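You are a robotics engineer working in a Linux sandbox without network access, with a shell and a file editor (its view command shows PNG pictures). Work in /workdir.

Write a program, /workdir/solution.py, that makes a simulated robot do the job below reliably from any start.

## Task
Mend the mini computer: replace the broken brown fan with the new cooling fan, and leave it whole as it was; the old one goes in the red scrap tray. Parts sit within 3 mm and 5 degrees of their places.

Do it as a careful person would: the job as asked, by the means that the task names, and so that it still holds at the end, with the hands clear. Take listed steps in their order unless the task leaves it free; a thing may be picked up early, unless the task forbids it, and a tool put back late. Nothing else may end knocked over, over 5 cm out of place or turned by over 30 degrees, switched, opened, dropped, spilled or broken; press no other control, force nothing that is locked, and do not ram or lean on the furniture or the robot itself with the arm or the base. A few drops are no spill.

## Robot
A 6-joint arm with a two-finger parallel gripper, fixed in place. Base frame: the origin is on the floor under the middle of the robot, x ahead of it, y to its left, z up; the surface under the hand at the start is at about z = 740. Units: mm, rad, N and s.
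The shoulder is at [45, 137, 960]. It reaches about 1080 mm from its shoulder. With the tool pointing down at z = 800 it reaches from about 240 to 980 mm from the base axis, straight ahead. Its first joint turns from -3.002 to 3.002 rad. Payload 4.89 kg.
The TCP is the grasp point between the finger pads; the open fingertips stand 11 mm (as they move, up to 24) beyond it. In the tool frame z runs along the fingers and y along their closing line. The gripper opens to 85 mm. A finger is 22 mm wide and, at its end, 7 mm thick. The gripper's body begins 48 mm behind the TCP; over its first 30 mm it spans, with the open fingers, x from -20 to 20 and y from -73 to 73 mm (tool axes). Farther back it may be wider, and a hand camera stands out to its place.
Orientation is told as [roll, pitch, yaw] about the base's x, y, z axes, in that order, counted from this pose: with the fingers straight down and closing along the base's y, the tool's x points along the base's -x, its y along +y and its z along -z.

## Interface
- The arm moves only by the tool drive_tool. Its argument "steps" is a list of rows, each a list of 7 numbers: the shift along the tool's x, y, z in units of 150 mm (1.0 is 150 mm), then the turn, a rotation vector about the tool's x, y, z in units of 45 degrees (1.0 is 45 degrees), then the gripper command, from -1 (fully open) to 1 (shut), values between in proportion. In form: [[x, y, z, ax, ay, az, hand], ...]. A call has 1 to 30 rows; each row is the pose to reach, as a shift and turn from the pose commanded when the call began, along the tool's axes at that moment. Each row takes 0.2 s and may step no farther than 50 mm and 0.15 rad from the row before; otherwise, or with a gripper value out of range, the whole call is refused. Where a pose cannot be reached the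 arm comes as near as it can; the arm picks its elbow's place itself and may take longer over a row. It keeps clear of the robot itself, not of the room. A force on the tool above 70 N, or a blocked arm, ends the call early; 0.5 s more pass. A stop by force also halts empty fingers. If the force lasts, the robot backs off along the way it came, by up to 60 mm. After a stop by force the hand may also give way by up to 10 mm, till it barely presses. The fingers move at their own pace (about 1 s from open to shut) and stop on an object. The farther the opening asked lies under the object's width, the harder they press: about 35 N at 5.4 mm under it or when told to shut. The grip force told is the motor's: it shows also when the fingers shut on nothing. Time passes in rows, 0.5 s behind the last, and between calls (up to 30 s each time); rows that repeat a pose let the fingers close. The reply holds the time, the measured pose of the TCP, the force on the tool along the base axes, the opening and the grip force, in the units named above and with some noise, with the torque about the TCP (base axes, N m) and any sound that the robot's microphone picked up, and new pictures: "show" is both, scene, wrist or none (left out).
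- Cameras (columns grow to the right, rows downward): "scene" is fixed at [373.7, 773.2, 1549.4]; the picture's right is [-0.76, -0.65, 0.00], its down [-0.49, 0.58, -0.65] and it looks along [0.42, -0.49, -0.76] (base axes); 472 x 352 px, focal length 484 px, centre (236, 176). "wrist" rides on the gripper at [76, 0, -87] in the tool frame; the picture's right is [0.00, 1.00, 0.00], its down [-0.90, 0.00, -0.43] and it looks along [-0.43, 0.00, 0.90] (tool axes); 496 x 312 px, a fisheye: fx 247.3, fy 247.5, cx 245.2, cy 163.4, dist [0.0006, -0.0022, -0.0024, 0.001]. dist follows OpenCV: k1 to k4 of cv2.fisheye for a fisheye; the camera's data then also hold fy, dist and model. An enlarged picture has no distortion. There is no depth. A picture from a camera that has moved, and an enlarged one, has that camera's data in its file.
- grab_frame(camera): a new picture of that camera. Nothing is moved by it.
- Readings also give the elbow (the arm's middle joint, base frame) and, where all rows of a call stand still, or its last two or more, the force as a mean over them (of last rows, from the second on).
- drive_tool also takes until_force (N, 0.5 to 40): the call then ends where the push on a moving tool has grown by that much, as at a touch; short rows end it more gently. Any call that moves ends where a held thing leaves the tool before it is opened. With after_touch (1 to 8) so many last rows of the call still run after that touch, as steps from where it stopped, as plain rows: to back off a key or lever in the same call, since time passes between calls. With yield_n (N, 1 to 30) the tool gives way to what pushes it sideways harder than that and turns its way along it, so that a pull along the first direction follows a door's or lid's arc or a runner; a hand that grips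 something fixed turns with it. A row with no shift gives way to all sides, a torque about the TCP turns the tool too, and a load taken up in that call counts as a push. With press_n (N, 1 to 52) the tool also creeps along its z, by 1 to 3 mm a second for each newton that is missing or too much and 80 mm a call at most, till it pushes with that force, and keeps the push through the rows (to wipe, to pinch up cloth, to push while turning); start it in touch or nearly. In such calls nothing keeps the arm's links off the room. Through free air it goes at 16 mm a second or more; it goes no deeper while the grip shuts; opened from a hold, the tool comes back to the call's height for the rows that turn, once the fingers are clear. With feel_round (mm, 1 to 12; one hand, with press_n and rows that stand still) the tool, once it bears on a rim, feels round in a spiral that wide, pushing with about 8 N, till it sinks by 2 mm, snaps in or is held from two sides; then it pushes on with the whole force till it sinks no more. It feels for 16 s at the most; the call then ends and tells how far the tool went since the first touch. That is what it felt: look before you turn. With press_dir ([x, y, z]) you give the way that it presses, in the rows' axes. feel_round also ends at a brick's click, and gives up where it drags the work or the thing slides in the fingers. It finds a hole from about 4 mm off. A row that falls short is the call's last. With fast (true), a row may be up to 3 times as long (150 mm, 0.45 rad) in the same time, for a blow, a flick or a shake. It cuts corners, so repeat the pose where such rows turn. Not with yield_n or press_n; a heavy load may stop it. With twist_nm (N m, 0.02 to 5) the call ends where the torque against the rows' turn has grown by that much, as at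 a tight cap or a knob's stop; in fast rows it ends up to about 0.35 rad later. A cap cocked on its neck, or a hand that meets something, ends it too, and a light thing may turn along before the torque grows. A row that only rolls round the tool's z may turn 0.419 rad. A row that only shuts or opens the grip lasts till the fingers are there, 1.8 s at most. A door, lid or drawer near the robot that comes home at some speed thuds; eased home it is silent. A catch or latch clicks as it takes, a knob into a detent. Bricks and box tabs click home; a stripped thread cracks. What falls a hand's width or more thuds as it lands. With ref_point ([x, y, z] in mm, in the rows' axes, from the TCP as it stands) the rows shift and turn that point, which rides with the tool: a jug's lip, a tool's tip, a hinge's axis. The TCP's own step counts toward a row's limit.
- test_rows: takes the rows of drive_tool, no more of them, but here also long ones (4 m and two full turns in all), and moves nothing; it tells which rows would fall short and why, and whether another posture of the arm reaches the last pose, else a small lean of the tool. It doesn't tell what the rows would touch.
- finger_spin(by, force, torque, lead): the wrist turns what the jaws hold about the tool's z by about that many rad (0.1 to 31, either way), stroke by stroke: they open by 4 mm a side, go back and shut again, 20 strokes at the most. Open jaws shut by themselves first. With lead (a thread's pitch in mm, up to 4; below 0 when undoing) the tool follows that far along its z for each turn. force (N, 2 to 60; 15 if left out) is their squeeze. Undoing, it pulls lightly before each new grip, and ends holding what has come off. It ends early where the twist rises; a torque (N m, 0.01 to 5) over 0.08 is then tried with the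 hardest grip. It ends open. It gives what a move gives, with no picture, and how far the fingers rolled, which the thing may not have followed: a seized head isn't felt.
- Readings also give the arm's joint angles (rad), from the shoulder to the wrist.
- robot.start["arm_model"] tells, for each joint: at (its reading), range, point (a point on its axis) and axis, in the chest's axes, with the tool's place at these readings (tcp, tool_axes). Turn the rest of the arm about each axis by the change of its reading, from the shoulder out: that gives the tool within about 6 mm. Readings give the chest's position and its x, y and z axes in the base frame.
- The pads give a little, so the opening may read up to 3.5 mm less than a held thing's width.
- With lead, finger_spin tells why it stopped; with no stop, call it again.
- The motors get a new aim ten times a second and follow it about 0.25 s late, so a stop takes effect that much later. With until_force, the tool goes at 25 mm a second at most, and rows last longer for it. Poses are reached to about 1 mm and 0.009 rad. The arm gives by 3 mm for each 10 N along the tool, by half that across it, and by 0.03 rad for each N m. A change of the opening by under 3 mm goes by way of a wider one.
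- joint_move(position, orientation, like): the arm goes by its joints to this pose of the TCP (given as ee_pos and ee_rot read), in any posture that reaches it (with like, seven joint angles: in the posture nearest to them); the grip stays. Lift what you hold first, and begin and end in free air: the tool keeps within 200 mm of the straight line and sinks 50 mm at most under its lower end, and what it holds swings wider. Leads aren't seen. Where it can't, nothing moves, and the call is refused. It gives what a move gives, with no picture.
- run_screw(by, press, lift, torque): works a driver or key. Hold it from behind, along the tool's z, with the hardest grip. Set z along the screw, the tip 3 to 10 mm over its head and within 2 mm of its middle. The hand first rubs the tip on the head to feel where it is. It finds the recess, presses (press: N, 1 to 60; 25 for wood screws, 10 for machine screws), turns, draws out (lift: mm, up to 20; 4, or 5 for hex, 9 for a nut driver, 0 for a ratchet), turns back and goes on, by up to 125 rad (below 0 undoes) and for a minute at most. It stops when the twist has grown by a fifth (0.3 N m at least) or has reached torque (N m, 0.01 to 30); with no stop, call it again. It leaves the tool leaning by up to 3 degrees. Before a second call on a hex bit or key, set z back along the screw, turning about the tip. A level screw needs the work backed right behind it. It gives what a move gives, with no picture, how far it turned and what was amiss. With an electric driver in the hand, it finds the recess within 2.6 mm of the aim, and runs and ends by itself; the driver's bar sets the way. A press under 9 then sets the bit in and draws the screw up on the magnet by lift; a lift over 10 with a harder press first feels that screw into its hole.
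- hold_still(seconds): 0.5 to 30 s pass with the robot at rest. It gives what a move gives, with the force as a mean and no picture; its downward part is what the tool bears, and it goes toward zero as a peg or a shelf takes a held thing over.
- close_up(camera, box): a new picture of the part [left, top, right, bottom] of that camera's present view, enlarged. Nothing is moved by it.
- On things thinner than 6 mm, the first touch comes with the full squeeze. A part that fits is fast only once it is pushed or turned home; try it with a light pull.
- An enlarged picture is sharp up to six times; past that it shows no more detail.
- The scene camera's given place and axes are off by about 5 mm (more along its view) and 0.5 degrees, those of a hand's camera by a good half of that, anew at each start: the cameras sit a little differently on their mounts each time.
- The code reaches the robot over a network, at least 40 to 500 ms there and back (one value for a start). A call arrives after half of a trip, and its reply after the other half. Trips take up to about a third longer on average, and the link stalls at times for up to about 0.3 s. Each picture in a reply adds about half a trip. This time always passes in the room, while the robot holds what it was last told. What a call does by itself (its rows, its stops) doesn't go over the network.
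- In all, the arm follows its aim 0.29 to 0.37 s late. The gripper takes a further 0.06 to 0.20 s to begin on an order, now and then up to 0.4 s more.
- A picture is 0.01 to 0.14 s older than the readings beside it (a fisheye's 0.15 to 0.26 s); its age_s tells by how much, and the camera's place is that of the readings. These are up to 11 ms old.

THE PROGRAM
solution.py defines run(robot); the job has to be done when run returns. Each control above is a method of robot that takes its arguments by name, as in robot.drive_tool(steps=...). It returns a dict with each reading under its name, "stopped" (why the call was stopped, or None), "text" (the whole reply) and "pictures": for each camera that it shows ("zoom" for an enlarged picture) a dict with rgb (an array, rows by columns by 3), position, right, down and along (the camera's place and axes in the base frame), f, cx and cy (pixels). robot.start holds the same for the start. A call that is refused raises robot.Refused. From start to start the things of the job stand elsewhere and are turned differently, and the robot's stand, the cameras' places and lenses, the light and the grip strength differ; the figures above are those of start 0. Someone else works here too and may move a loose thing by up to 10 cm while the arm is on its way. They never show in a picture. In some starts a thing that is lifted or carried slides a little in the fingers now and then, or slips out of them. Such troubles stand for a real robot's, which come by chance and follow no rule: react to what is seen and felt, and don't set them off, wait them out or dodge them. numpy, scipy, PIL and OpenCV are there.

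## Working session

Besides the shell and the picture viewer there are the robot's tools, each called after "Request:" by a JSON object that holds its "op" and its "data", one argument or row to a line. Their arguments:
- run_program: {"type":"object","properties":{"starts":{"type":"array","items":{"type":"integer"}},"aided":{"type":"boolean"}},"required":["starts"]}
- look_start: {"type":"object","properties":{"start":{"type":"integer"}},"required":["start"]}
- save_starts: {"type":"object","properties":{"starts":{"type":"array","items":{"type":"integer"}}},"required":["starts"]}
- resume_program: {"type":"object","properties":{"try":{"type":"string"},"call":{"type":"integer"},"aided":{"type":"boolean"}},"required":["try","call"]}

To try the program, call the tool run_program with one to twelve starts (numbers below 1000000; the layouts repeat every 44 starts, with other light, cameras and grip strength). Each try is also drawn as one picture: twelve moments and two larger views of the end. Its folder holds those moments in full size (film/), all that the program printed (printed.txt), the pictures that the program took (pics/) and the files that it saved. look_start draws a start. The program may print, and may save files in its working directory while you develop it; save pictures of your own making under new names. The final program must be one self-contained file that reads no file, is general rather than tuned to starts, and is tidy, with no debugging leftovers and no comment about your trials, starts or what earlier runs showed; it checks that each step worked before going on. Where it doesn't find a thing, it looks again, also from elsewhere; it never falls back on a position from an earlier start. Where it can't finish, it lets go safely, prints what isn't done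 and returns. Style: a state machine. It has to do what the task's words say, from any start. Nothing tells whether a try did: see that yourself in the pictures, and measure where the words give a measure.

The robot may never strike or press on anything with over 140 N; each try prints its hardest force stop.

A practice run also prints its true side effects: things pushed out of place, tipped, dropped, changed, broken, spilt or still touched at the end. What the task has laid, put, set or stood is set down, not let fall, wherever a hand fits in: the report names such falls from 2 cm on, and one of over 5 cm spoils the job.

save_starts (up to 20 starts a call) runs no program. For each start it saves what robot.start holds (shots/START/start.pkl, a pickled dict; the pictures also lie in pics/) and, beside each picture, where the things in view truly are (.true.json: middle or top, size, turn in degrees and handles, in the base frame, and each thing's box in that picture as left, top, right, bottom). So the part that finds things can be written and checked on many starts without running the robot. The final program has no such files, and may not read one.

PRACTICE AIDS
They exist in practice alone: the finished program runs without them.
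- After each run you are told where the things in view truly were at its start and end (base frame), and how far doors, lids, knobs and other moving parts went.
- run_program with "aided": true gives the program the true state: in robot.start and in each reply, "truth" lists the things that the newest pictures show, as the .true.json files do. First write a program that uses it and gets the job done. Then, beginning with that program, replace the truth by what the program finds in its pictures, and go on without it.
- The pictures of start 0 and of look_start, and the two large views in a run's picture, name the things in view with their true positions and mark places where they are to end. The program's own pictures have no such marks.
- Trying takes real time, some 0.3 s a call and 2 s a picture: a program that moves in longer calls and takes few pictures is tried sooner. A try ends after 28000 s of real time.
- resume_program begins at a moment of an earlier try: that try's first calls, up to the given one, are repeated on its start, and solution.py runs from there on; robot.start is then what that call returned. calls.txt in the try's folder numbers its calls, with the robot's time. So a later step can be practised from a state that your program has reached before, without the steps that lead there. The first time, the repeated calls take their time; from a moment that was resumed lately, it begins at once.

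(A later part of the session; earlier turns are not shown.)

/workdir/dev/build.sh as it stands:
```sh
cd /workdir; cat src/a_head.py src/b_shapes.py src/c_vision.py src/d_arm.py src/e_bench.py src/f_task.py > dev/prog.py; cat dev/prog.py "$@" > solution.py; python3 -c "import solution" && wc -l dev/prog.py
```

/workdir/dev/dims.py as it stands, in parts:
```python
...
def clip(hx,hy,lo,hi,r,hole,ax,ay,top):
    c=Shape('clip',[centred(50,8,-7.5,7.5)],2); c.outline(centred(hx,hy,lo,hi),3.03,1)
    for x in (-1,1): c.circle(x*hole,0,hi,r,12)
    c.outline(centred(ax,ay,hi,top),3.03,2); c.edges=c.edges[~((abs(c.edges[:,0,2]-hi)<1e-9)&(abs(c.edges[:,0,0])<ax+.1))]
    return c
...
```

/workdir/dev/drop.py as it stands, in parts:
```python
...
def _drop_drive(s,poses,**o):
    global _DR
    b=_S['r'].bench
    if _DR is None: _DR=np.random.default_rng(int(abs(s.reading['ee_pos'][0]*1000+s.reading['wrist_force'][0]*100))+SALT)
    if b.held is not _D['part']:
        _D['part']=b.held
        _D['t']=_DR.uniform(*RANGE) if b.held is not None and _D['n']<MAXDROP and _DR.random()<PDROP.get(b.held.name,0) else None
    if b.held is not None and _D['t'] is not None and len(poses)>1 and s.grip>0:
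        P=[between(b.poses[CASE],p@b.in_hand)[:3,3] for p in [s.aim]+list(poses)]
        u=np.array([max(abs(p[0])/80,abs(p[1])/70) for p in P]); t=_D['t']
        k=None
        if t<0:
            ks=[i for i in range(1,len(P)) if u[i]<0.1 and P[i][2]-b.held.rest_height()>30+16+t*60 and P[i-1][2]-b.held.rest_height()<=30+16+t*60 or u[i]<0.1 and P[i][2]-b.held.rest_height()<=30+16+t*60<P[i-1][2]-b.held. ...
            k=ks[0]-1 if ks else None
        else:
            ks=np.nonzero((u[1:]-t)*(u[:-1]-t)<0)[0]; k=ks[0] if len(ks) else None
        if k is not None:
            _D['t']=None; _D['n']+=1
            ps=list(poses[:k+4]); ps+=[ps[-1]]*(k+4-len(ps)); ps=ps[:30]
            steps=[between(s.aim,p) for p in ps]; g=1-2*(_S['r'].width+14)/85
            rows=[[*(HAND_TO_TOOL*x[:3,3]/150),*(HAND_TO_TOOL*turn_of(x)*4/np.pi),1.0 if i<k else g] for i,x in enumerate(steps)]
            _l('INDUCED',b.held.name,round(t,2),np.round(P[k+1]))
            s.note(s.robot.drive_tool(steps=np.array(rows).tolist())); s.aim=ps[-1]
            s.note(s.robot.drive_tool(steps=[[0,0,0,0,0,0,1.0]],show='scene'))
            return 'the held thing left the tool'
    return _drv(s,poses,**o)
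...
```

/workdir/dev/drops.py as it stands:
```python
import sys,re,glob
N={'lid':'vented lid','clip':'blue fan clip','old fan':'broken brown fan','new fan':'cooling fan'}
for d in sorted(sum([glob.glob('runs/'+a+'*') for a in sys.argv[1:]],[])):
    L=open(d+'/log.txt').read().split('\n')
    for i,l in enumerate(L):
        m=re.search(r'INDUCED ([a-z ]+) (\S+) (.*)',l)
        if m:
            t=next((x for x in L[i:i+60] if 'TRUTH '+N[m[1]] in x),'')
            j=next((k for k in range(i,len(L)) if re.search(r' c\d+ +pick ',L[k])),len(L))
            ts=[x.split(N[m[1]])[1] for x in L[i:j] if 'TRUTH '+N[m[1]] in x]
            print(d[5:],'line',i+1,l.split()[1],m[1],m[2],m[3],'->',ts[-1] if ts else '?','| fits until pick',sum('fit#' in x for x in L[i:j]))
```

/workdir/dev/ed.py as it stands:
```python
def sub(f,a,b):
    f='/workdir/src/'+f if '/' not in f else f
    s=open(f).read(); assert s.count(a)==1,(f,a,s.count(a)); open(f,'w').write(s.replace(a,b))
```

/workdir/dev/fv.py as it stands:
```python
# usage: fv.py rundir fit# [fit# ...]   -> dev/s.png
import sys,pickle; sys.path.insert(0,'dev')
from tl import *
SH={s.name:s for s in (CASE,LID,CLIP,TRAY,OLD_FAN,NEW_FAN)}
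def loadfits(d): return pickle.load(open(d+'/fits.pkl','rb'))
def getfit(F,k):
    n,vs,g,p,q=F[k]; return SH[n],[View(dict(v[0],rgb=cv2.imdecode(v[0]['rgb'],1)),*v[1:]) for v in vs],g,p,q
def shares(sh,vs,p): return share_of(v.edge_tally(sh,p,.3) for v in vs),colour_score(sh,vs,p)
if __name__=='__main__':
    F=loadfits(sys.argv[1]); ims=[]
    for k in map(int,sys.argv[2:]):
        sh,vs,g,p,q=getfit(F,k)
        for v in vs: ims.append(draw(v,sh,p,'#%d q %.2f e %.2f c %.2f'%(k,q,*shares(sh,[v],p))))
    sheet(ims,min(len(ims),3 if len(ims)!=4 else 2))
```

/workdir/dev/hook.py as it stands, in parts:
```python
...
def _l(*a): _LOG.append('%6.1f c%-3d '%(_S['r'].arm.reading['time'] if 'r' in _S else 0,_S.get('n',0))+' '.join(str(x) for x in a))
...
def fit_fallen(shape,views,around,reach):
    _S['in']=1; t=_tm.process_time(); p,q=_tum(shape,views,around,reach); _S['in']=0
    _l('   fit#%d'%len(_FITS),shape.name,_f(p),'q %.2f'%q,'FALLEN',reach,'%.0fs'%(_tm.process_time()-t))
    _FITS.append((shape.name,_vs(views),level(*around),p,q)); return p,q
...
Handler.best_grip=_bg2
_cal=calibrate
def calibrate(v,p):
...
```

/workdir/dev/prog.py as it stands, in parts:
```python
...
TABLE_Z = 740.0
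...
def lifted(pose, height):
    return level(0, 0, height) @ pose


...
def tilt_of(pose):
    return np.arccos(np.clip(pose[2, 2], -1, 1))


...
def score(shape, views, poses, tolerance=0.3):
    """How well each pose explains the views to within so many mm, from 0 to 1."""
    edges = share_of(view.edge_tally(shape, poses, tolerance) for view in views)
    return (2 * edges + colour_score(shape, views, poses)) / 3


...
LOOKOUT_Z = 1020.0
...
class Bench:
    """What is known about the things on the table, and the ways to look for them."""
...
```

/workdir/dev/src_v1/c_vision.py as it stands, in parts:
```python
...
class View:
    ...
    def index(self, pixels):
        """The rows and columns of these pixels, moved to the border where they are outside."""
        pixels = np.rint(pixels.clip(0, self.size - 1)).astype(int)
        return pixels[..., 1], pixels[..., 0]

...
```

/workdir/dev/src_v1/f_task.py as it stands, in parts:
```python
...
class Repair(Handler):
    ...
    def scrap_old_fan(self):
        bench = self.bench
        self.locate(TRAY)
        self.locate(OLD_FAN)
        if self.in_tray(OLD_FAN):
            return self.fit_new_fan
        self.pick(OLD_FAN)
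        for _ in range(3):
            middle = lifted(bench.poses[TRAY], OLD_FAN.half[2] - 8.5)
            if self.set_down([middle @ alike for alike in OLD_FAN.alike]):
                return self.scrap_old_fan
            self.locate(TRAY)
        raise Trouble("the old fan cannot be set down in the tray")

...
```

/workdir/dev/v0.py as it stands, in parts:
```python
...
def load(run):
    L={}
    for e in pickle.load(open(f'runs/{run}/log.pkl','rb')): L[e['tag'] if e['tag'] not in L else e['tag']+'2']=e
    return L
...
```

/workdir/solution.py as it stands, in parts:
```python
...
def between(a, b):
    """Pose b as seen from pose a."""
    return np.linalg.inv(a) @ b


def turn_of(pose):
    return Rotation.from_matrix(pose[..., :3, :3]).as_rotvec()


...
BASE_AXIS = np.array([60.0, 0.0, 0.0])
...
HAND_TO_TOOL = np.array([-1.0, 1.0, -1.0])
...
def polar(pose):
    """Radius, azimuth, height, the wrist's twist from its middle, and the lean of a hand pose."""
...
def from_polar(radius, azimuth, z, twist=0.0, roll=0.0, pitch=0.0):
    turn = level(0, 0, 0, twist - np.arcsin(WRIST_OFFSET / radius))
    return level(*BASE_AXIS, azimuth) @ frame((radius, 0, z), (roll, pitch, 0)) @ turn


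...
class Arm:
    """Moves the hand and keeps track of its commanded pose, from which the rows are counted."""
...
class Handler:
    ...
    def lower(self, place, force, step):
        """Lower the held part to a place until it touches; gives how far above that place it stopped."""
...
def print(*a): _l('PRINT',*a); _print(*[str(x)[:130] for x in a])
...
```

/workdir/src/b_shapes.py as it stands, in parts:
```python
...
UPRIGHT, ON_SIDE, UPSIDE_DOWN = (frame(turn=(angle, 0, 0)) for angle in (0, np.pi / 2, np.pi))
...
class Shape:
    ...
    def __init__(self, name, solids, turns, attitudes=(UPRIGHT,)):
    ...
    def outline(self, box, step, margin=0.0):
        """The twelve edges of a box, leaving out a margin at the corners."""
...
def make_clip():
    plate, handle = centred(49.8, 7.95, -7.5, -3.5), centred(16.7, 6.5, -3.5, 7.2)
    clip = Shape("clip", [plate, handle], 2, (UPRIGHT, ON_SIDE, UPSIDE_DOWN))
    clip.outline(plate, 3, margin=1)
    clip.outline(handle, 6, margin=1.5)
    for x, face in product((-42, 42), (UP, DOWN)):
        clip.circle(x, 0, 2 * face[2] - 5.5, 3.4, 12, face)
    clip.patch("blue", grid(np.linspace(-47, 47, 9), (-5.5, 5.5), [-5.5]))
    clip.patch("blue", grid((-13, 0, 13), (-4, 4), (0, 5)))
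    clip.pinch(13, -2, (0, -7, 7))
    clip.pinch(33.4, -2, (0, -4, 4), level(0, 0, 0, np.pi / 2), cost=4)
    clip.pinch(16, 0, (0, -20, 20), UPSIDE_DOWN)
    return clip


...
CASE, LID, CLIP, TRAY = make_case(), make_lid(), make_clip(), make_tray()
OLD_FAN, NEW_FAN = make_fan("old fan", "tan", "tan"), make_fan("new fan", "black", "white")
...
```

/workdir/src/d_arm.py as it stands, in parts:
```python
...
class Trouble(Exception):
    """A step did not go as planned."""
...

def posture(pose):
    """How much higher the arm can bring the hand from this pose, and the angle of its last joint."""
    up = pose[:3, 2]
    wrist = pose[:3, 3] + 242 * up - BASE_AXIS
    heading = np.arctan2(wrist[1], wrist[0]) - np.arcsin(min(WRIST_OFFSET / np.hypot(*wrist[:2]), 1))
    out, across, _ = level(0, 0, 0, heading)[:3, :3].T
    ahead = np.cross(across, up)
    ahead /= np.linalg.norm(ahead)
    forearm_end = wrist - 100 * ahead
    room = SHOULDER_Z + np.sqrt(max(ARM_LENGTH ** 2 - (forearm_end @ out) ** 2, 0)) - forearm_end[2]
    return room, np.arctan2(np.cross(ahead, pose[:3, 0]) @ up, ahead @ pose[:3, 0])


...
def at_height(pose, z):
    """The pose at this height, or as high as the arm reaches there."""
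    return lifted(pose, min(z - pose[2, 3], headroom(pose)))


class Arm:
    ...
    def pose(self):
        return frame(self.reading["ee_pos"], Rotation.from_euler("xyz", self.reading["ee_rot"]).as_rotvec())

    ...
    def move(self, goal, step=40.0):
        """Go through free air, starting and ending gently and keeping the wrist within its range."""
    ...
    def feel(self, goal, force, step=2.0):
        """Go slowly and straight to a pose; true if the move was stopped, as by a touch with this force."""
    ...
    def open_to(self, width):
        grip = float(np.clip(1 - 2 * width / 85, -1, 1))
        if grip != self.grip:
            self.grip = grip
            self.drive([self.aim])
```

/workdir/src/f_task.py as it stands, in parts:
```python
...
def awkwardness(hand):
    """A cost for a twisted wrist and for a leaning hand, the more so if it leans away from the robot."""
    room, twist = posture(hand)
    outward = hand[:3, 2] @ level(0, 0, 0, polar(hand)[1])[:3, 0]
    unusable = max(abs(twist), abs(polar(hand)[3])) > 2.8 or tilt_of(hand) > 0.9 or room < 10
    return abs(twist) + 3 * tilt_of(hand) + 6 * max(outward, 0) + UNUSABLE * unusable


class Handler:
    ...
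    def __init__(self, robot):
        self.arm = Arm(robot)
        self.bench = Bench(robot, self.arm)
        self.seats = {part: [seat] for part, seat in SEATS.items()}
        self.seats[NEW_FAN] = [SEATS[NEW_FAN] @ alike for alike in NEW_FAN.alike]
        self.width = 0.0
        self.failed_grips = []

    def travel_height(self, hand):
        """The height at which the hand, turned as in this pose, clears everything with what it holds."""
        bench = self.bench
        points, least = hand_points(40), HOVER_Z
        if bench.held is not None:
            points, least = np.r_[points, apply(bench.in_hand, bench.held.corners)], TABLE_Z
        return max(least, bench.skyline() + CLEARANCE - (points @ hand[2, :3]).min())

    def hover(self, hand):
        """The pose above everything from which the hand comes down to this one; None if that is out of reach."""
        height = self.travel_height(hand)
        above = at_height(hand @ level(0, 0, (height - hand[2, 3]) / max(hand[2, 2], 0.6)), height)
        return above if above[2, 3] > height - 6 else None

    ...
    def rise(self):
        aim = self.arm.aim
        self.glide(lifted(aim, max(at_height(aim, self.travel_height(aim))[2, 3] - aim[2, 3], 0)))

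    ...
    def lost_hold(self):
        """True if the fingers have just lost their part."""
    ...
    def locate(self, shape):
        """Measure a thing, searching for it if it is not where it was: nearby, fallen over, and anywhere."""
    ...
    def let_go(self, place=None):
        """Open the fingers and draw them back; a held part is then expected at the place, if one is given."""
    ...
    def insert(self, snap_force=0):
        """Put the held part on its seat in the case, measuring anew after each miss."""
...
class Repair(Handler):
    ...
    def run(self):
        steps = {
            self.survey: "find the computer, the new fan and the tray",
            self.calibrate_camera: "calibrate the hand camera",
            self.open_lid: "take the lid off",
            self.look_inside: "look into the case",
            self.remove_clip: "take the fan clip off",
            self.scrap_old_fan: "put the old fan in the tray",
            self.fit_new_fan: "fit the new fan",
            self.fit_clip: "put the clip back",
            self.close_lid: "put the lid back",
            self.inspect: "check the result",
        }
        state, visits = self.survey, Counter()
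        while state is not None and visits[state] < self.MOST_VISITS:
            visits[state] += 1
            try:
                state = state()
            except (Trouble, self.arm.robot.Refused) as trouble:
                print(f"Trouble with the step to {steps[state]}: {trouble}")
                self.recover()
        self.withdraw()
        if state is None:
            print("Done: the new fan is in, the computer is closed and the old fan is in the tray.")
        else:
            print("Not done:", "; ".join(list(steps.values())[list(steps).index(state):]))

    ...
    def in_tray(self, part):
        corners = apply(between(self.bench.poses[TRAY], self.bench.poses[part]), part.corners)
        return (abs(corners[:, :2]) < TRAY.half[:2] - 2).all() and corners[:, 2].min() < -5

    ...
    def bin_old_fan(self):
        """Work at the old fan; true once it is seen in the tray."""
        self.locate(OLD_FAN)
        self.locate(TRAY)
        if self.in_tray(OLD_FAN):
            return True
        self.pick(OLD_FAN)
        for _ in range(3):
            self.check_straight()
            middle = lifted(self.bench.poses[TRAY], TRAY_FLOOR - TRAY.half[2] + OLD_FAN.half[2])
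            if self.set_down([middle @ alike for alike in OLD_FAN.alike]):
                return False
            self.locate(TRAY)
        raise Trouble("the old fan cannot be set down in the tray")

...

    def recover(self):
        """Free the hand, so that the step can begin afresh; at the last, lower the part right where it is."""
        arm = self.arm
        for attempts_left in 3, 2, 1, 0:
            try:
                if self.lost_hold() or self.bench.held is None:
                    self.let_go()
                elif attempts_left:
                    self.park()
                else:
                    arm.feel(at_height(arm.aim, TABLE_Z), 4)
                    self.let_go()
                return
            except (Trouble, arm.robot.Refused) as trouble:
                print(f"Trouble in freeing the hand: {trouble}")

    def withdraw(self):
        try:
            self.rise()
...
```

```bash
cd /workdir; python3 dev/drops.py 018_; grep -n -m3 "not reach" runs/018_start36/log.txt | cut -c1-100; n=$(grep -n -m1 "not reach" runs/018_start36/log.txt | cut -d: -f1); sed -n "$((n-32)),$((n+8))p" runs/018_start36/log.txt | grep -v attitude| cut -c1-170; echo; n=$(grep -n -m1 "not reach" runs/018_start31/log.txt | cut -d: -f1); sed -n "$((n-14)),$((n+28))p" runs/018_start31/log.txt | grep -v attitude | cut -c1-170
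```

```text
018_start29 line 121 c74 old fan 1.32 [-107.   68.   54.] ->  [704.0, 507.0, 747.0] -28.0 180 | fits until pick 3
018_start29 line 444 c265 lid 0.21 [17. 13. 58.] ->  [567.0, 474.0, 808.0] -146.0 3 | fits until pick 2
018_start30 line 46 c30 lid 1.22 [ 27. 102.  58.] ->  [644.0, 349.0, 787.0] -66.0 35 | fits until pick 2
018_start30 line 115 c75 clip 0.46 [-41. -12.  54.] ->  [706.0, 430.0, 762.0] -61.0 0 | fits until pick 2
018_start30 line 290 c179 clip 0.23 [-12.  -4.  54.] ->  [734.0, 389.0, 788.0] -61.0 0 | fits until pick 2
018_start31 line 45 c30 lid 0.21 [22. -4. 59.] ->  [543.0, 441.0, 805.0] -40.0 0 | fits until pick 2
018_start31 line 115 c75 clip 1.39 [ -15. -106.   54.] ->  [411.0, 362.0, 747.0] 148.0 98 | fits until pick 2
018_start31 line 367 c257 old fan 0.93 [ 91. -64.  54.] ->  [573.0, 342.0, 807.0] -43.0 0 | fits until pick 3
018_start32 line 116 c69 old fan 0.82 [79. -5. 54.] ->  [625.0, 502.0, 774.0] 118.0 156 | fits until pick 3
018_start32 line 289 c172 new fan 0.44 [23. -4. 54.] ->  [628.0, 505.0, 775.0] 110.0 26 | fits until pick 2
018_start33 line 134 c87 old fan -0.22 [ 1.  0. 48.] ->  [604.0, 621.0, 773.0] -98.0 0 | fits until pick 3
018_start33 line 174 c115 old fan 0.82 [67.  9. 54.] ->  [603.0, 570.0, 769.0] -97.0 13 | fits until pick 3
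018_start33 line 323 c202 lid 0.84 [ 55. -49.  58.] ->  [479.0, 545.0, 781.0] -77.0 28 | fits until pick 2
018_start34 line 42 c28 lid 1.02 [-33.  91.  58.] ->  [519.0, 584.0, 781.0] -92.0 28 | fits until pick 2
018_start34 line 180 c111 new fan 0.61 [34. 16. 53.] ->  [657.0, 555.0, 773.0] 88.0 21 | fits until pick 2
018_start34 line 223 c138 new fan 0.98 [82. 50. 58.] ->  [582.0, 489.0, 747.0] 168.0 0 | fits until pick 2
018_start35 line 45 c30 lid 0.3 [14. 35. 58.] ->  [760.0, 439.0, 812.0] -91.0 0 | fits until pick 2
018_start35 line 82 c58 lid 1.27 [36. 93. 58.] ->  [656.0, 468.0, 781.0] -93.0 28 | fits until pick 2
018_start35 line 188 c125 old fan 0.88 [ 72. -15.  53.] ->  [768.0, 380.0, 774.0] -90.0 40 | fits until pick 3
018_start36 line 79 c47 clip 1.32 [106. -96.  54.] ->  [478.0, 399.0, 747.0] 55.0 180 | fits until pick 2
018_start37 line 77 c47 clip 0.27 [-17. -20.  54.] ->  [317.0, 783.0, 788.0] -82.0 0 | fits until pick 2
018_start37 line 185 c111 new fan 1.18 [ 91. -66.  53.] ->  [358.0, 657.0, 747.0] 136.0 0 | fits until pick 2
018_start37 line 224 c138 new fan 1.18 [ 92. -64.  53.] ->  [428.0, 635.0, 747.0] -25.0 180 | fits until pick 2
018_start39 line 132 c84 old fan 1.29 [114. -10.  54.] ->  [638.0, 361.0, 747.0] 99.0 180 | fits until pick 3
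018_start39 line 206 c129 new fan 0.09 [ 3.  1. 54.] ->  [620.0, 516.0, 779.0] -64.0 12 | fits until pick 2
018_start39 line 240 c154 new fan -0.25 [ 6.  4. 40.] ->  [620.0, 516.0, 779.0] -64.0 12 | fits until pick 2
018_start40 line 80 c49 clip 0.8 [ 11. -65.  54.] ->  [642.0, 509.0, 801.0] -123.0 15 | fits until pick 2
018_start40 line 117 c74 clip 0.75 [ 11. -56.  66.] ->  [643.0, 515.0, 802.0] -129.0 16 | fits until pick 2
018_start40 line 153 c99 clip 0.78 [  5. -58.  66.] ->  [648.0, 519.0, 801.0] -135.0 15 | fits until pick 2
018_start43 line 49 c32 lid 1.04 [51. 88. 58.] ->  [657.0, 494.0, 781.0] -44.0 28 | fits until pick 2
018_start43 line 120 c77 clip 1.0 [-92. -17.  54.] ->  [732.0, 584.0, 759.0] 141.0 180 | fits until pick 2
150: 238.2 c96  PRINT Trouble with the step to take the fan clip off: the arm does not reach there
155: 240.5 c98  PRINT Trouble in freeing the hand: the arm does not reach there
157: 242.7 c100 PRINT Trouble in freeing the hand: the arm does not reach there
 152.8 c73  study clip
 156.3 c74        drive   476.2  439.0 1019.7 yaw  -86.7 tilt  0.3 err [-0.4 -0.2 -0.3] F [-0.4, 0.6, 0.0] o 28.5  
 162.4 c76        drive   441.7  379.2 1020.2 yaw   30.4 tilt  0.2 err [-0.4  0.2  0.2] F [-0.3, 0.2, 0.4] o 28.5  
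 168.4 c78        drive   511.2  379.3 1020.0 yaw  147.2 tilt  0.3 err [-0.3 -0.3  0. ] F [0.6, 0.0, -0.3] o 28.5  
 168.4 c79     fit#22 clip   477.9  401.0  747.9 yaw  -29.7 tilt 172.7 q 0.88 FALLEN 150.0 10s
 180.5 c80        drive   512.9  380.9 1020.2 yaw  147.2 tilt  0.3 err [ 0.1 -0.6  0.2] F [0.7, -0.2, 0.2] o 28.5  
 186.6 c82        drive   443.5  380.7 1020.5 yaw   30.4 tilt  0.3 err [ 0.  -0.1  0.5] F [0.5, -0.1, 0.1] o 28.5  
 192.7 c84        drive   477.8  440.8 1020.0 yaw  -86.3 tilt  0.2 err [-0.1 -0.2  0. ] F [-0.3, -0.8, 1.0] o 28.5  
 192.7 c85     fit#23 clip   479.1  402.6  746.7 yaw  141.7 tilt 172.5 q 0.82 FALLEN 25.0 12s
 192.7 c85  pick clip
 192.7 c85    grip w 16 rel tilt 135   462.9  409.7  771.5 yaw  142.3 tilt 45.7 cost 4.1
 210.4 c86        drive   434.0  444.0  936.6 yaw   27.8 tilt 22.7 err [ 0.4 -0.3  0.6] F [-0.6, -0.7, -0.2] o 28.5  
 216.4 c87        drive   389.7  447.0  852.0 yaw  142.0 tilt 45.6 err [ 0.3 -0.5  0. ] F [-0.5, 0.0, 1.0] o 28.5  
 217.4 c88        drive   389.2  447.6  851.8 yaw  142.0 tilt 45.6 err [-0.2  0.1 -0.2] F [-0.9, 0.7, 0.3] o 31.9  
 224.1 c89        drive   462.2  409.8  771.3 yaw  142.0 tilt 45.6 err [-0.7  0.1 -0.2] F [0.0, 0.5, -1.1] o 31.9  
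 224.1 c90     fit#24 clip   479.2  402.5  746.5 yaw -100.4 tilt 175.2 q 0.83 6d
 224.1 c91          TRUTH blue fan clip [479.0, 401.0, 748.0] 56.0 180
 226.2 c91        drive   462.9  409.3  771.4 yaw  142.1 tilt 45.7 err [ 0.  -0.4 -0.1] F [0.4, -0.3, -0.2] o 16.4  
 226.2 c92          TRUTH blue fan clip [480.0, 401.0, 762.0] 56.0 180
 228.6 c92        drive   463.5  410.0  785.4 yaw  142.1 tilt 45.6 err [ 0.6  0.3 -0.1] F [0.0, -0.2, -0.2] o 16.4  
 228.6 c93          TRUTH blue fan clip [479.0, 402.0, 825.0] 56.0 180
 230.8 c93        drive   462.5  409.9  849.1 yaw  142.1 tilt 45.6 err [-0.4  0.2  0.3] F [-0.1, -0.4, -0.1] o 16.4  
 230.8 c94     fit#25 clip   479.2  402.6  824.2 yaw  -74.4 tilt 174.7 q 0.78 6d
 230.8 c94    in hand True [  5.1  -0.2 -30.4] [ -1.5 136.7   3.2]
 230.8 c94  park
 230.8 c95          TRUTH blue fan clip [340.0, 357.0, 864.0] -36.0 87
 238.2 c96  PRINT Trouble with the step to take the fan clip off: the arm does not reach there
 238.2 c96  recover
 238.2 c96  park
 238.2 c97          TRUTH blue fan clip [340.0, 357.0, 865.0] -36.0 86
 239.5 c98          TRUTH blue fan clip [340.0, 357.0, 864.0] -36.0 86
 240.5 c98  PRINT Trouble in freeing the hand: the arm does not reach there
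 240.5 c98  park
 242.7 c100 PRINT Trouble in freeing the hand: the arm does not reach there
 242.7 c100 park

 211.0 c95        drive   457.2  333.2  851.7 yaw  -32.4 tilt 22.9 err [ 0.5  0.2 -0.3] F [0.5, 0.6, -0.3] o 28.8  
 212.4 c96        drive   457.2  333.2  851.7 yaw  -32.4 tilt 22.9 err [ 0.5  0.2 -0.3] F [-0.2, 0.5, -0.8] o 50.2  
 219.2 c97        drive   425.9  351.9  767.0 yaw  -32.4 tilt 22.9 err [-0.1 -0.4  0.1] F [0.3, 0.1, 0.9] o 50.2  
 219.2 c98     fit#27 clip   411.0  362.2  746.9 yaw   57.7 tilt 96.7 q 0.91 6d
 219.2 c99          TRUTH blue fan clip [411.0, 362.0, 748.0] 149.0 98
 221.4 c99        drive   426.0  351.8  767.2 yaw  -32.4 tilt 22.9 err [ 0.  -0.5  0.3] F [0.4, -0.3, 1.7] o 34.0  
 221.4 c100         TRUTH blue fan clip [411.0, 362.0, 762.0] 149.0 98
 223.8 c100       drive   426.6  351.9  781.3 yaw  -32.4 tilt 22.9 err [ 0.6 -0.4  0.4] F [-0.2, -0.3, -0.9] o 34.0  
 223.8 c101         TRUTH blue fan clip [410.0, 362.0, 826.0] 149.0 98
 226.0 c101       drive   425.2  351.9  845.9 yaw  -32.4 tilt 22.9 err [-0.8 -0.4  1.8] F [-1.2, 0.4, -0.3] o 34.0  
 226.0 c102    fit#28 clip   409.4  361.6  826.3 yaw   57.8 tilt 97.5 q 0.92 6d
 226.0 c102   in hand True [ -9.5  -0.1 -25.2] [57.9 57.9 76.2]
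 226.0 c102 park
 226.0 c103         TRUTH blue fan clip [350.0, 300.0, 825.0] 45.0 44
 231.9 c104 PRINT Trouble with the step to take the fan clip off: the arm does not reach there
 231.9 c104 recover
 231.9 c104 park
 231.9 c105         TRUTH blue fan clip [350.0, 300.0, 837.0] 45.0 44
 233.8 c105       drive   347.6  291.8  862.4 yaw   29.1 tilt 35.5 err [ 0.   0.3 -1. ] F [0.2, -0.1, -0.8] o 34.0  
 233.8 c106         TRUTH blue fan clip [349.0, 299.0, 837.0] 45.0 43
 235.9 c107 PRINT Trouble in freeing the hand: the arm does not reach there
 235.9 c107 park
 238.4 c109 PRINT Trouble in freeing the hand: the arm does not reach there
 238.4 c109 park
 240.8 c111 PRINT Trouble in freeing the hand: the arm does not reach there
 240.8 c112         TRUTH blue fan clip [349.0, 299.0, 835.0] 45.0 43
 243.0 c113 PRINT Trouble in freeing the hand: the arm does not reach there
 243.0 c113 remove_clip
 243.0 c113 locate clip
 243.0 c114         TRUTH blue fan clip [349.0, 299.0, 838.0] 45.0 43
 244.6 c114       drive   346.9  290.8  863.5 yaw   29.8 tilt 35.9 err [ 0.  -0.3  0.4] F [0.8, 0.1, -0.3] o 34.0  
 244.6 c114 study clip
 244.6 c115         TRUTH blue fan clip [408.0, 411.0, 994.0] -86.0 76
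 250.8 c115       drive   408.6  401.6 1019.6 yaw  -85.9 tilt  0.2 err [-0.6  0.  -0.4] F [0.1, -1.0, -0.5] o 34.0  
 250.8 c117         TRUTH blue fan clip [368.0, 337.0, 993.0] 30.0 73
 256.9 c117       drive   375.7  341.5 1019.6 yaw   30.4 tilt  0.1 err [ 0.8  0.2 -0.4] F [-0.1, -1.1, 0.4] o 34.0  
 256.9 c119         TRUTH blue fan clip [451.0, 337.0, 992.0] 147.0 72
 263.2 c119       drive   444.1  342.2 1019.4 yaw  146.6 tilt  0.2 err [-0.2  0.1 -0.6] F [0.2, 0.0, -0.1] o 34.0  
 263.2 c120    fit#29 clip   412.4  489.8  761.8 yaw   69.5 tilt 61.8 q 0.51 FALLEN 150.0 10s
 263.2 c121         TRUTH blue fan clip [459.0, 474.0, 991.0] 158.0 68
```

```bash
cd /workdir && sed -n '120,260p' runs/018_start43/log.txt | grep -v "attitude\|drive.* 10[12][0-9]\.[0-9] yaw" | cut -c1-170 | head -60; python3 dev/fv.py runs/018_start43 $(grep "FALLEN 25" runs/018_start43/log.txt | grep clip | head -1 | sed 's/.*fit#\([0-9]*\).*/\1/') $(grep "clip.* 6d" runs/018_start43/log.txt | sed -n '3,5p' | sed 's/.*fit#\([0-9]*\).*/\1/')
```

```text
 164.9 c77  INDUCED clip 1.0 [-92. -17.  54.]
 164.9 c78          TRUTH blue fan clip [732.0, 584.0, 759.0] 141.0 180
 164.9 c78          TRUTH broken brown fan [769.0, 568.0, 773.0] -37.0 0
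 172.2 c80  PRINT Trouble with the step to take the fan clip off: the held thing left the tool
 172.2 c80  recover
 172.2 c80  let_go
 174.1 c81        drive   624.2  639.4  845.9 yaw   52.8 tilt  0.2 err [ 0.1  0.  -0.1] F [-0.5, -0.3, 1.0] o 29.0  
 176.5 c82        drive   624.5  639.7  871.0 yaw   52.8 tilt  0.2 err [0.5 0.3 0. ] F [0.3, -0.9, 0.5] o 29.0  
 177.7 c83  remove_clip
 177.7 c83  locate clip
 177.7 c83  study clip
 197.9 c89     fit#27 clip   732.4  582.5  762.5 yaw -128.7 tilt 170.5 q 0.84 FALLEN 150.0 11s
 225.6 c95     fit#28 clip   732.8  582.4  770.6 yaw   50.8 tilt 10.8 q 0.73 FALLEN 25.0 11s
 225.6 c95  pick clip
 225.6 c95    grip w 33.4 rel tilt 15   728.5  585.8  795.5 yaw  -39.2 tilt  4.2 cost 1.5
 241.3 c96        drive   726.5  588.5  852.8 yaw  -39.2 tilt  4.3 err [1.2 0.  0.8] F [-0.5, 0.6, -0.1] o 29.0  
 242.9 c97        drive   726.6  588.5  852.9 yaw  -39.2 tilt  4.3 err [1.3 0.  0.9] F [-0.2, 0.1, -0.4] o 50.0  
 247.7 c98        drive   729.2  586.2  795.0 yaw  -39.2 tilt  4.3 err [ 0.7  0.4 -0.5] F [-0.7, -0.6, 0.0] o 50.0  
 247.7 c99     fit#29 clip   734.4  580.9  769.3 yaw   50.6 tilt 14.2 q 0.68 6d
 250.7 c100       drive   729.3  586.2  795.2 yaw  -39.2 tilt  4.3 err [ 0.8  0.4 -0.3] F [-0.1, -0.7, -0.3] o 0.0  
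 250.7 c100 PRINT Trouble with the step to take the fan clip off: the fingers missed the clip
 250.7 c100 recover
 250.7 c100 let_go
 252.7 c101       drive   729.3  586.1  795.2 yaw  -39.2 tilt  4.3 err [ 0.8  0.3 -0.3] F [0.7, 0.5, -0.2] o 50.0  
 255.0 c102       drive   727.7  587.2  820.6 yaw  -39.2 tilt  4.3 err [0.6 0.2 0.2] F [0.0, 0.8, 0.1] o 50.0  
 256.3 c103 remove_clip
 256.3 c103 locate clip
 258.3 c104       drive   727.6  587.2  851.6 yaw  -39.2 tilt  4.4 err [-0.1  0.  -0.4] F [0.0, 0.3, 0.0] o 50.0  
 258.3 c104 study clip
 275.4 c110    fit#30 clip   731.9  583.3  759.7 yaw   12.0 tilt 179.0 q 0.84 FALLEN 150.0 11s
 301.9 c116    fit#31 clip   732.6  582.5  770.7 yaw   50.8 tilt 10.0 q 0.71 FALLEN 25.0 10s
 301.9 c116 pick clip
 301.9 c116   grip w 33.4 rel tilt 15   728.1  586.2  795.5 yaw  140.8 tilt  5.0 cost 2.1
 318.6 c117       drive   703.4  583.0  935.9 yaw   27.1 tilt  2.4 err [-0.1 -1.  -0.1] F [-0.3, 0.0, -0.2] o 50.0  
 324.8 c118       drive   725.2  589.7  852.4 yaw  140.6 tilt  4.8 err [0.9 0.3 0.4] F [-0.2, 0.2, 0.0] o 50.0  
 329.6 c119       drive   727.7  586.1  795.5 yaw  140.6 tilt  4.8 err [-0.4 -0.1 -0. ] F [0.7, 0.1, 0.3] o 50.0  
 329.6 c120    fit#32 clip   731.1  582.2  768.2 yaw   50.1 tilt 10.1 q 0.60 6d
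 332.6 c121       drive   727.8  586.1  795.7 yaw  140.6 tilt  4.8 err [-0.3 -0.1  0.2] F [-1.4, 0.2, 0.1] o 0.0  
 332.6 c121 PRINT Trouble with the step to take the fan clip off: the fingers missed the clip
 332.6 c121 recover
 332.6 c121 let_go
 334.5 c122       drive   727.8  586.1  795.7 yaw  140.6 tilt  4.8 err [-0.3 -0.1  0.2] F [0.4, 0.2, 0.7] o 49.2  
 336.9 c123       drive   727.3  587.4  820.0 yaw  140.6 tilt  4.8 err [ 0.8 -0.2 -0.4] F [0.3, 1.2, -0.1] o 49.2  
 338.1 c124 remove_clip
 338.1 c124 locate clip
 340.1 c125       drive   728.0  587.1  851.7 yaw  140.6 tilt  4.8 err [ 0.7 -0.3 -0.3] F [0.1, 0.0, -0.4] o 49.2  
 340.1 c125 study clip
 346.4 c126       drive   705.3  582.3  935.6 yaw   27.0 tilt  2.2 err [ 0.  -0.4 -0.4] F [0.5, 0.0, -0.1] o 49.2  
 366.2 c132    fit#33 clip   731.9  583.3  770.8 yaw -129.2 tilt  0.9 q 0.85 FALLEN 150.0 11s
 392.8 c138    fit#34 clip   733.0  582.4  760.4 yaw   51.2 tilt 164.7 q 0.76 FALLEN 25.0 11s
 392.8 c138 pick clip
 392.8 c138   grip w 16 rel tilt 165   711.0  566.4  785.9 yaw   52.9 tilt 21.4 cost 134.5
 408.3 c139       drive   684.7  571.6  937.1 yaw  -17.1 tilt 10.6 err [0.8 0.5 1.1] F [0.1, 0.6, 0.4] o 49.2  
 412.7 c140       drive   685.0  563.7  851.1 yaw   52.7 tilt 21.4 err [-0.3  0.2 -0.9] F [0.3, 0.2, 0.5] o 49.2  
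 414.3 c141       drive   685.1  563.7  851.1 yaw   52.6 tilt 21.4 err [-0.2  0.2 -0.9] F [0.1, -0.2, 0.8] o 32.2  
 417.7 c142       drive   696.5  564.7  824.8 yaw   52.6 tilt 21.4 err [-14.5  -1.7  38.9] F [-0.1, 0.7, 0.1] o 32.2  stopped in row 13: the force on the tool changed by 
 417.7 c142 PRINT Trouble with the step to take the fan clip off: the fingers met something on their way to the clip
 417.7 c142 recover
 417.7 c142 let_go
 420.1 c143       drive   687.3  564.5  847.3 yaw   52.7 tilt 21.5 err [ 0.4  0.8 -0.6] F [0.3, -0.1, 0.2] o 32.2  
```

View /workdir/dev/s.png

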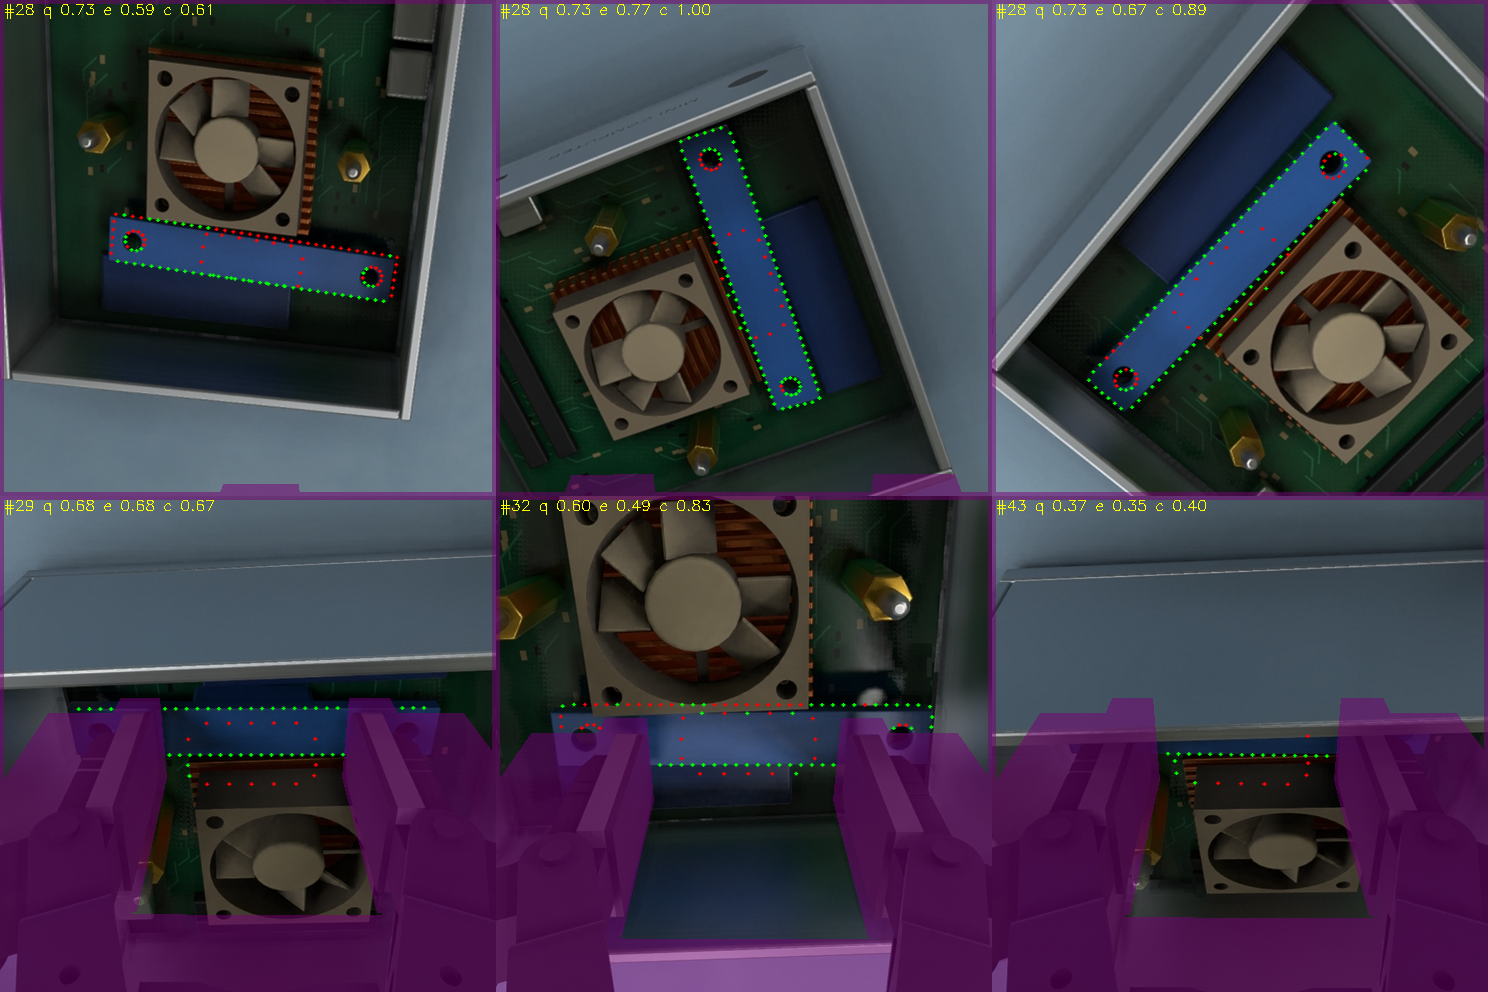

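```bash
cd /workdir && sh dev/build.sh && cat >> solution.py <<'EOF'

def run(robot):
    arm=Arm(robot); out=[]
    first=True
    for z in (780,870):
      for r in (350,400,450,500,550):
        for lean in ((0,0),(0,-0.45),(0,-0.88),(0.88,0),(-0.88,0),(0,0.88),(0.62,-0.62),(-0.62,-0.62)):
            res=''
            for tw in (-2.4,-1.2,0,1.2,2.4):
                g=from_polar(r,0.7,z,tw,*lean); a,b=polar(arm.aim),polar(g)
                ps=[from_polar(*(a+(b-a)*k/8)) for k in range(1,9)]
                steps=[between(arm.aim,p) for p in ps]
                rows=[[*(HAND_TO_TOOL*s[:3,3]/150),*(HAND_TO_TOOL*turn_of(s)*4/np.pi),-1] for s in steps]
                t=robot.test_rows(steps=np.array(rows).tolist())['text']
                ok='short' not in t or 'no row' in t.lower()
                out.append((z,r,lean,tw,round(float(np.hypot(*(g[:3,3]+242*g[:3,2]-BASE_AXIS)[:2]))),t))
    import pickle; pickle.dump(out,open('t.pkl','wb'))
    print(out[0][-1][:300]); print(out[12][-1][:400])
EOF
```

```text
1284 dev/prog.py
```

Request:
{"op": "run_program", "data": {
  "starts": [0],
  "aided": true
}}

```text
start 0: the program ran to its end; ended at 35 s after 400 calls; force stops 0; side effects: none; picture: runs/019_start0/film.png
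truly, at the start (base frame, mm): mini computer case middle [781.0, 527.0, 770.0], turned -123.0 degrees; cooling fan middle [688.0, 366.0, 747.0], turned -113.0 degrees; vented lid middle [781.0, 527.0, 805.0], turned -123.0 degrees; red scrap tray top [765.0, 236.0, 744.0], turned 76.0 degrees; red scrap tray middle [765.0, 236.0, 752.0], turned 76.0 degrees
truly, at the end (base frame, mm): mini computer case middle [781.0, 527.0, 770.0], turned -123.0 degrees; cooling fan middle [688.0, 366.0, 747.0], turned -113.0 degrees; vented lid middle [781.0, 527.0, 805.0], turned -123.0 degrees; red scrap tray top [765.0, 236.0, 744.0], turned 76.0 degrees; red scrap tray middle [765.0, 236.0, 752.0], turned 76.0 degrees
every row is in reach
would fall short: row 6, 7, 8 (row 6: the arm would meet the robot's body; short by 25.0 mm and 0.07 rad; no clear posture reaches the last pose from here; it does with the tool turned by [-0.209, 0.14, -0.07] rad about the base axes)
```

```bash
cd /workdir && python3 - <<'EOF'
import pickle,re
o=pickle.load(open('runs/019_start0/t.pkl','rb'))
from collections import OrderedDict
d=OrderedDict()
for z,r,l,tw,wr,t in o:
    c='.' if 'every row' in t else ('B' if "robot's body" in t else 'X')
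    d.setdefault((z,r,l,wr),[]).append(c)
for k,v in d.items():
    if set(v)!={'.'} or k[3]<380: print(k,''.join(v))
print(set(re.sub(r'[-\d.]+','',t)[:110] for *_,t in o))
EOF
```

```text
(780, 350, (0, 0), 350) .....
(780, 350, (0, -0.45), 245) BBBBB
(780, 350, (0, -0.88), 163) BBBBB
(780, 350, (0.62, -0.62), 255) BBBBB
(780, 350, (-0.62, -0.62), 255) BBBBB
(780, 400, (0, -0.45), 295) .....
(780, 400, (0, -0.88), 213) BBBBB
(780, 400, (0.62, -0.62), 299) .....
(780, 400, (-0.62, -0.62), 299) .....
(780, 450, (0, -0.45), 345) .....
(780, 450, (0, -0.88), 263) .B...
(780, 450, (0.62, -0.62), 345) .....
(780, 450, (-0.62, -0.62), 345) .....
(780, 500, (0, -0.88), 313) .....
(780, 550, (0, -0.88), 363) .....
(870, 350, (0, 0), 350) .....
(870, 350, (0, -0.45), 245) BBBBB
(870, 350, (0, -0.88), 163) BBBBB
(870, 350, (0.62, -0.62), 255) ....X
(870, 350, (-0.62, -0.62), 255) BBBBB
(870, 400, (0, -0.45), 295) .....
(870, 400, (0, -0.88), 213) BBBBB
(870, 400, (0.62, -0.62), 299) .....
(870, 400, (-0.62, -0.62), 299) .....
(870, 450, (0, -0.45), 345) .....
(870, 450, (0, -0.88), 263) .....
(870, 450, (0.62, -0.62), 345) .....
(870, 450, (-0.62, -0.62), 345) .....
(870, 500, (0, -0.88), 313) .....
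(870, 550, (0, -0.88), 363) .....
{"would fall short: row ,  (row : the arm would meet the robot's body; short by  mm and  rad; no clear posture r", "would fall short: row ,  (row : the arm would meet the robot's body; short by  mm and  rad; another posture of", 'would fall short: row  (row : joint  at its end ( is at the shoulder); short by  mm and  rad; another posture ', "would fall short: row  (row : the arm would meet the robot's body; short by  mm and  rad; no clear posture rea", "would fall short: row  (row : the arm would meet the robot's body; short by  mm and  rad; another posture of t", 'every row is in reach', "would fall short: row , ,  (row : the arm would meet the robot's body; short by  mm and  rad; no clear posture"}
```

```bash
cd /workdir && python3 - <<'EOF'
import sys; sys.path.insert(0,'dev')
from ed import sub
sub('src/b_shapes.py','''    clip.outline(plate, 3, margin=1)
    clip.outline(handle, 6, margin=1.5)
''','''    clip.outline(handle, 4, margin=1.5)
    clip.edges = clip.edges[clip.edges[:, 0, 2] > handle[0, 2]]     # the handle's foot blends into the plate
    clip.outline(plate, 3, margin=1)
''')
sub('src/d_arm.py','''def posture(pose):
    """How much higher the arm can bring the hand from this pose, and the angle of its last joint."""
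    up = pose[:3, 2]
    wrist = pose[:3, 3] + 242 * up - BASE_AXIS
''','''def wrist_of(pose):
    return pose[:3, 3] + 242 * pose[:3, 2] - BASE_AXIS


def meets_body(pose):
    return np.hypot(*wrist_of(pose)[:2]) < 320


def posture(pose):
    """How much higher the arm can bring the hand from this pose, and the angle of its last joint."""
    up, wrist = pose[:3, 2], wrist_of(pose)
''')
sub('src/f_task.py','''        return above if above[2, 3] > height - 6 else None''','''        return None if above[2, 3] < height - 6 or meets_body(above) else above''')
sub('src/f_task.py','''or tilt_of(hand) > 0.9 or room < 10''','''or tilt_of(hand) > 0.9 or room < 10 or meets_body(hand)''')
s=open('src/f_task.py').read()
a=s.index('    def recover(self):'); b=s.index('def run(robot):')
s=s[:a]+'''    def recover(self):
        """Free the hand so that the step can begin afresh: park its part, or else lower it where it is."""
        arm = self.arm
        for remedy in self.park, self.park, self.park, lambda: arm.feel(at_height(arm.aim, TABLE_Z), 4):
            if not self.lost_hold() and self.bench.held is not None:
                with suppress(*self.troubles):
                    remedy()
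        with suppress(*self.troubles):
            self.let_go()

    def withdraw(self):
        with suppress(*self.troubles):
            self.rise()
            self.arm.move(from_polar(550, polar(self.arm.aim)[1], LOOKOUT_Z))
            self.arm.open_to(85)


'''+s[b:]
s=s.replace('''            except (Trouble, self.arm.robot.Refused) as trouble:
                print(f"Trouble with the step''','''            except self.troubles as trouble:
                print(f"Trouble with the step''')
s=s.replace('''        self.bench = Bench(robot, self.arm)
''','''        self.bench = Bench(robot, self.arm)
        self.troubles = Trouble, robot.Refused
''')
s=s.replace('''        if self.in_tray(OLD_FAN):
            return True
''','''        if self.in_tray(OLD_FAN):
            return True
        if tilt_of(bench.poses[OLD_FAN]) > np.pi / 2:
            bench.poses[OLD_FAN] = bench.poses[OLD_FAN] @ UPSIDE_DOWN       # scrap may lie either way up
''')
s=s.replace('''        self.locate(OLD_FAN)
        self.locate(TRAY)''','''        bench = self.bench
        self.locate(OLD_FAN)
        self.locate(TRAY)''')
s=s.replace("middle = lifted(self.bench.poses[TRAY],","middle = lifted(bench.poses[TRAY],")
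s=s.replace('''    unusable = max(abs(twist), abs(polar(hand)[3])) > 2.8 or tilt_of(hand) > 0.9 or room < 10 or meets_body(hand)
''','''    unusable = max(abs(twist), abs(polar(hand)[3])) > 2.8 or tilt_of(hand) > 0.9 or room < 10 or meets_body(hand)
''')
open('src/f_task.py','w').write(s)
s=open('dev/hook.py').read()
s=s.replace("_cal=calibrate","_ti=Trouble.__init__\ndef _ti2(s,*a): Exception.__init__(s,*a); _l('  TROUBLE',*a)\nTrouble.__init__=_ti2\n_cal=calibrate")
open('dev/hook.py','w').write(s)
s=open('dev/drop.py').read()
s=s.replace("P=[between(b.poses[CASE],p@b.in_hand)","P=[between(b.poses[TRAY if b.held is OLD_FAN and OVER_TRAY else CASE],p@b.in_hand)")
open('dev/drop.py','w').write(s)
EOF
cat > dev/t6.py <<'EOF'
import sys,time; sys.path.insert(0,'dev')
from fv import *
for d,ks in (('018_start43',(28,31,34)),('017_start20',(49,63,65))):
    F=loadfits('runs/'+d)
    for k in ks:
        sh,vs,g,p,q=getfit(F,k); t=time.time(); p2,q2=fit_fallen(sh,vs,g[:3,3],25.)
        print(d,k,np.round(p[:3,3],1),round(np.degrees(tilt_of(p))),'%.2f'%q,'->',np.round(p2[:3,3],1),round(np.degrees(tilt_of(p2))),'%.2f'%q2,round(time.time()-t))
import glob
for d in sorted(glob.glob('runs/018_*'))[:8]:
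    F=loadfits(d); r=[]
    for k,f in enumerate(F):
        if f[0]=='clip' and len(f[1])==1 and f[4]>.6 and tilt_of(f[3])<.1:
            sh,vs,g,p,q=getfit(F,k); r.append('%.2f>%.2f'%(q,score(sh,vs,p)))
    print(d,*r[:12])
EOF
python3 dev/t6.py; awk 'length>120{print FILENAME": "FNR": "length}' src/*.py
```

```text
018_start43 28 [732.8 582.4 770.6] 11 0.73 -> [731.7 582.9 759.7] 178 0.75 10
018_start43 31 [732.6 582.5 770.7] 10 0.71 -> [730.9 584.  759.9] 167 0.74 11
018_start43 34 [733.  582.4 760.4] 165 0.76 -> [732.  583.3 759.6] 178 0.76 11
017_start20 49 [697.2 567.4 761.1] 84 0.74 -> [697.2 567.4 761.1] 84 0.75 11
017_start20 63 [526.7 612.5 749.1] 102 0.76 -> [526.6 612.6 748.1] 99 0.78 11
017_start20 65 [526.3 612.8 747.5] 99 0.79 -> [526.3 612.8 747.6] 99 0.81 11
runs/018_start29 0.89>0.88 0.89>0.89 0.85>0.85 0.86>0.87 0.90>0.89 0.91>0.91 0.88>0.88 0.86>0.88 0.85>0.85 0.86>0.85
runs/018_start30 0.89>0.88 0.90>0.90 0.89>0.89 0.72>0.73 0.89>0.91 0.84>0.86 0.95>0.94 0.94>0.94 0.93>0.93 0.94>0.94 0.91>0.90 0.92>0.90
runs/018_start31 0.87>0.87 0.86>0.86 0.83>0.83 0.81>0.81 0.93>0.93 0.92>0.90 0.90>0.90 0.61>0.57 0.69>0.73 0.93>0.92 0.90>0.90 0.82>0.82
runs/018_start32 0.88>0.87 0.89>0.88 0.86>0.86 0.89>0.89 0.95>0.95 0.95>0.95 0.93>0.92 0.90>0.90 0.89>0.90 0.88>0.87
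runs/018_start33 0.87>0.87 0.88>0.87 0.85>0.85 0.93>0.93 0.95>0.94 0.95>0.94 0.94>0.93 0.93>0.93 0.86>0.86 0.87>0.86
runs/018_start34 0.86>0.86 0.88>0.87 0.88>0.87 0.90>0.89 0.93>0.93 0.93>0.93 0.93>0.93 0.92>0.93 0.87>0.87 0.89>0.88
runs/018_start35 0.88>0.87 0.90>0.89 0.84>0.84 0.86>0.86 0.94>0.94 0.95>0.94 0.94>0.93 0.89>0.89 0.84>0.85 0.88>0.88
runs/018_start36 0.85>0.84 0.87>0.86 0.84>0.84 0.67>0.65 0.69>0.67 0.61>0.61 0.66>0.65 0.61>0.59 0.68>0.66 0.62>0.63 0.66>0.64 0.65>0.63
```

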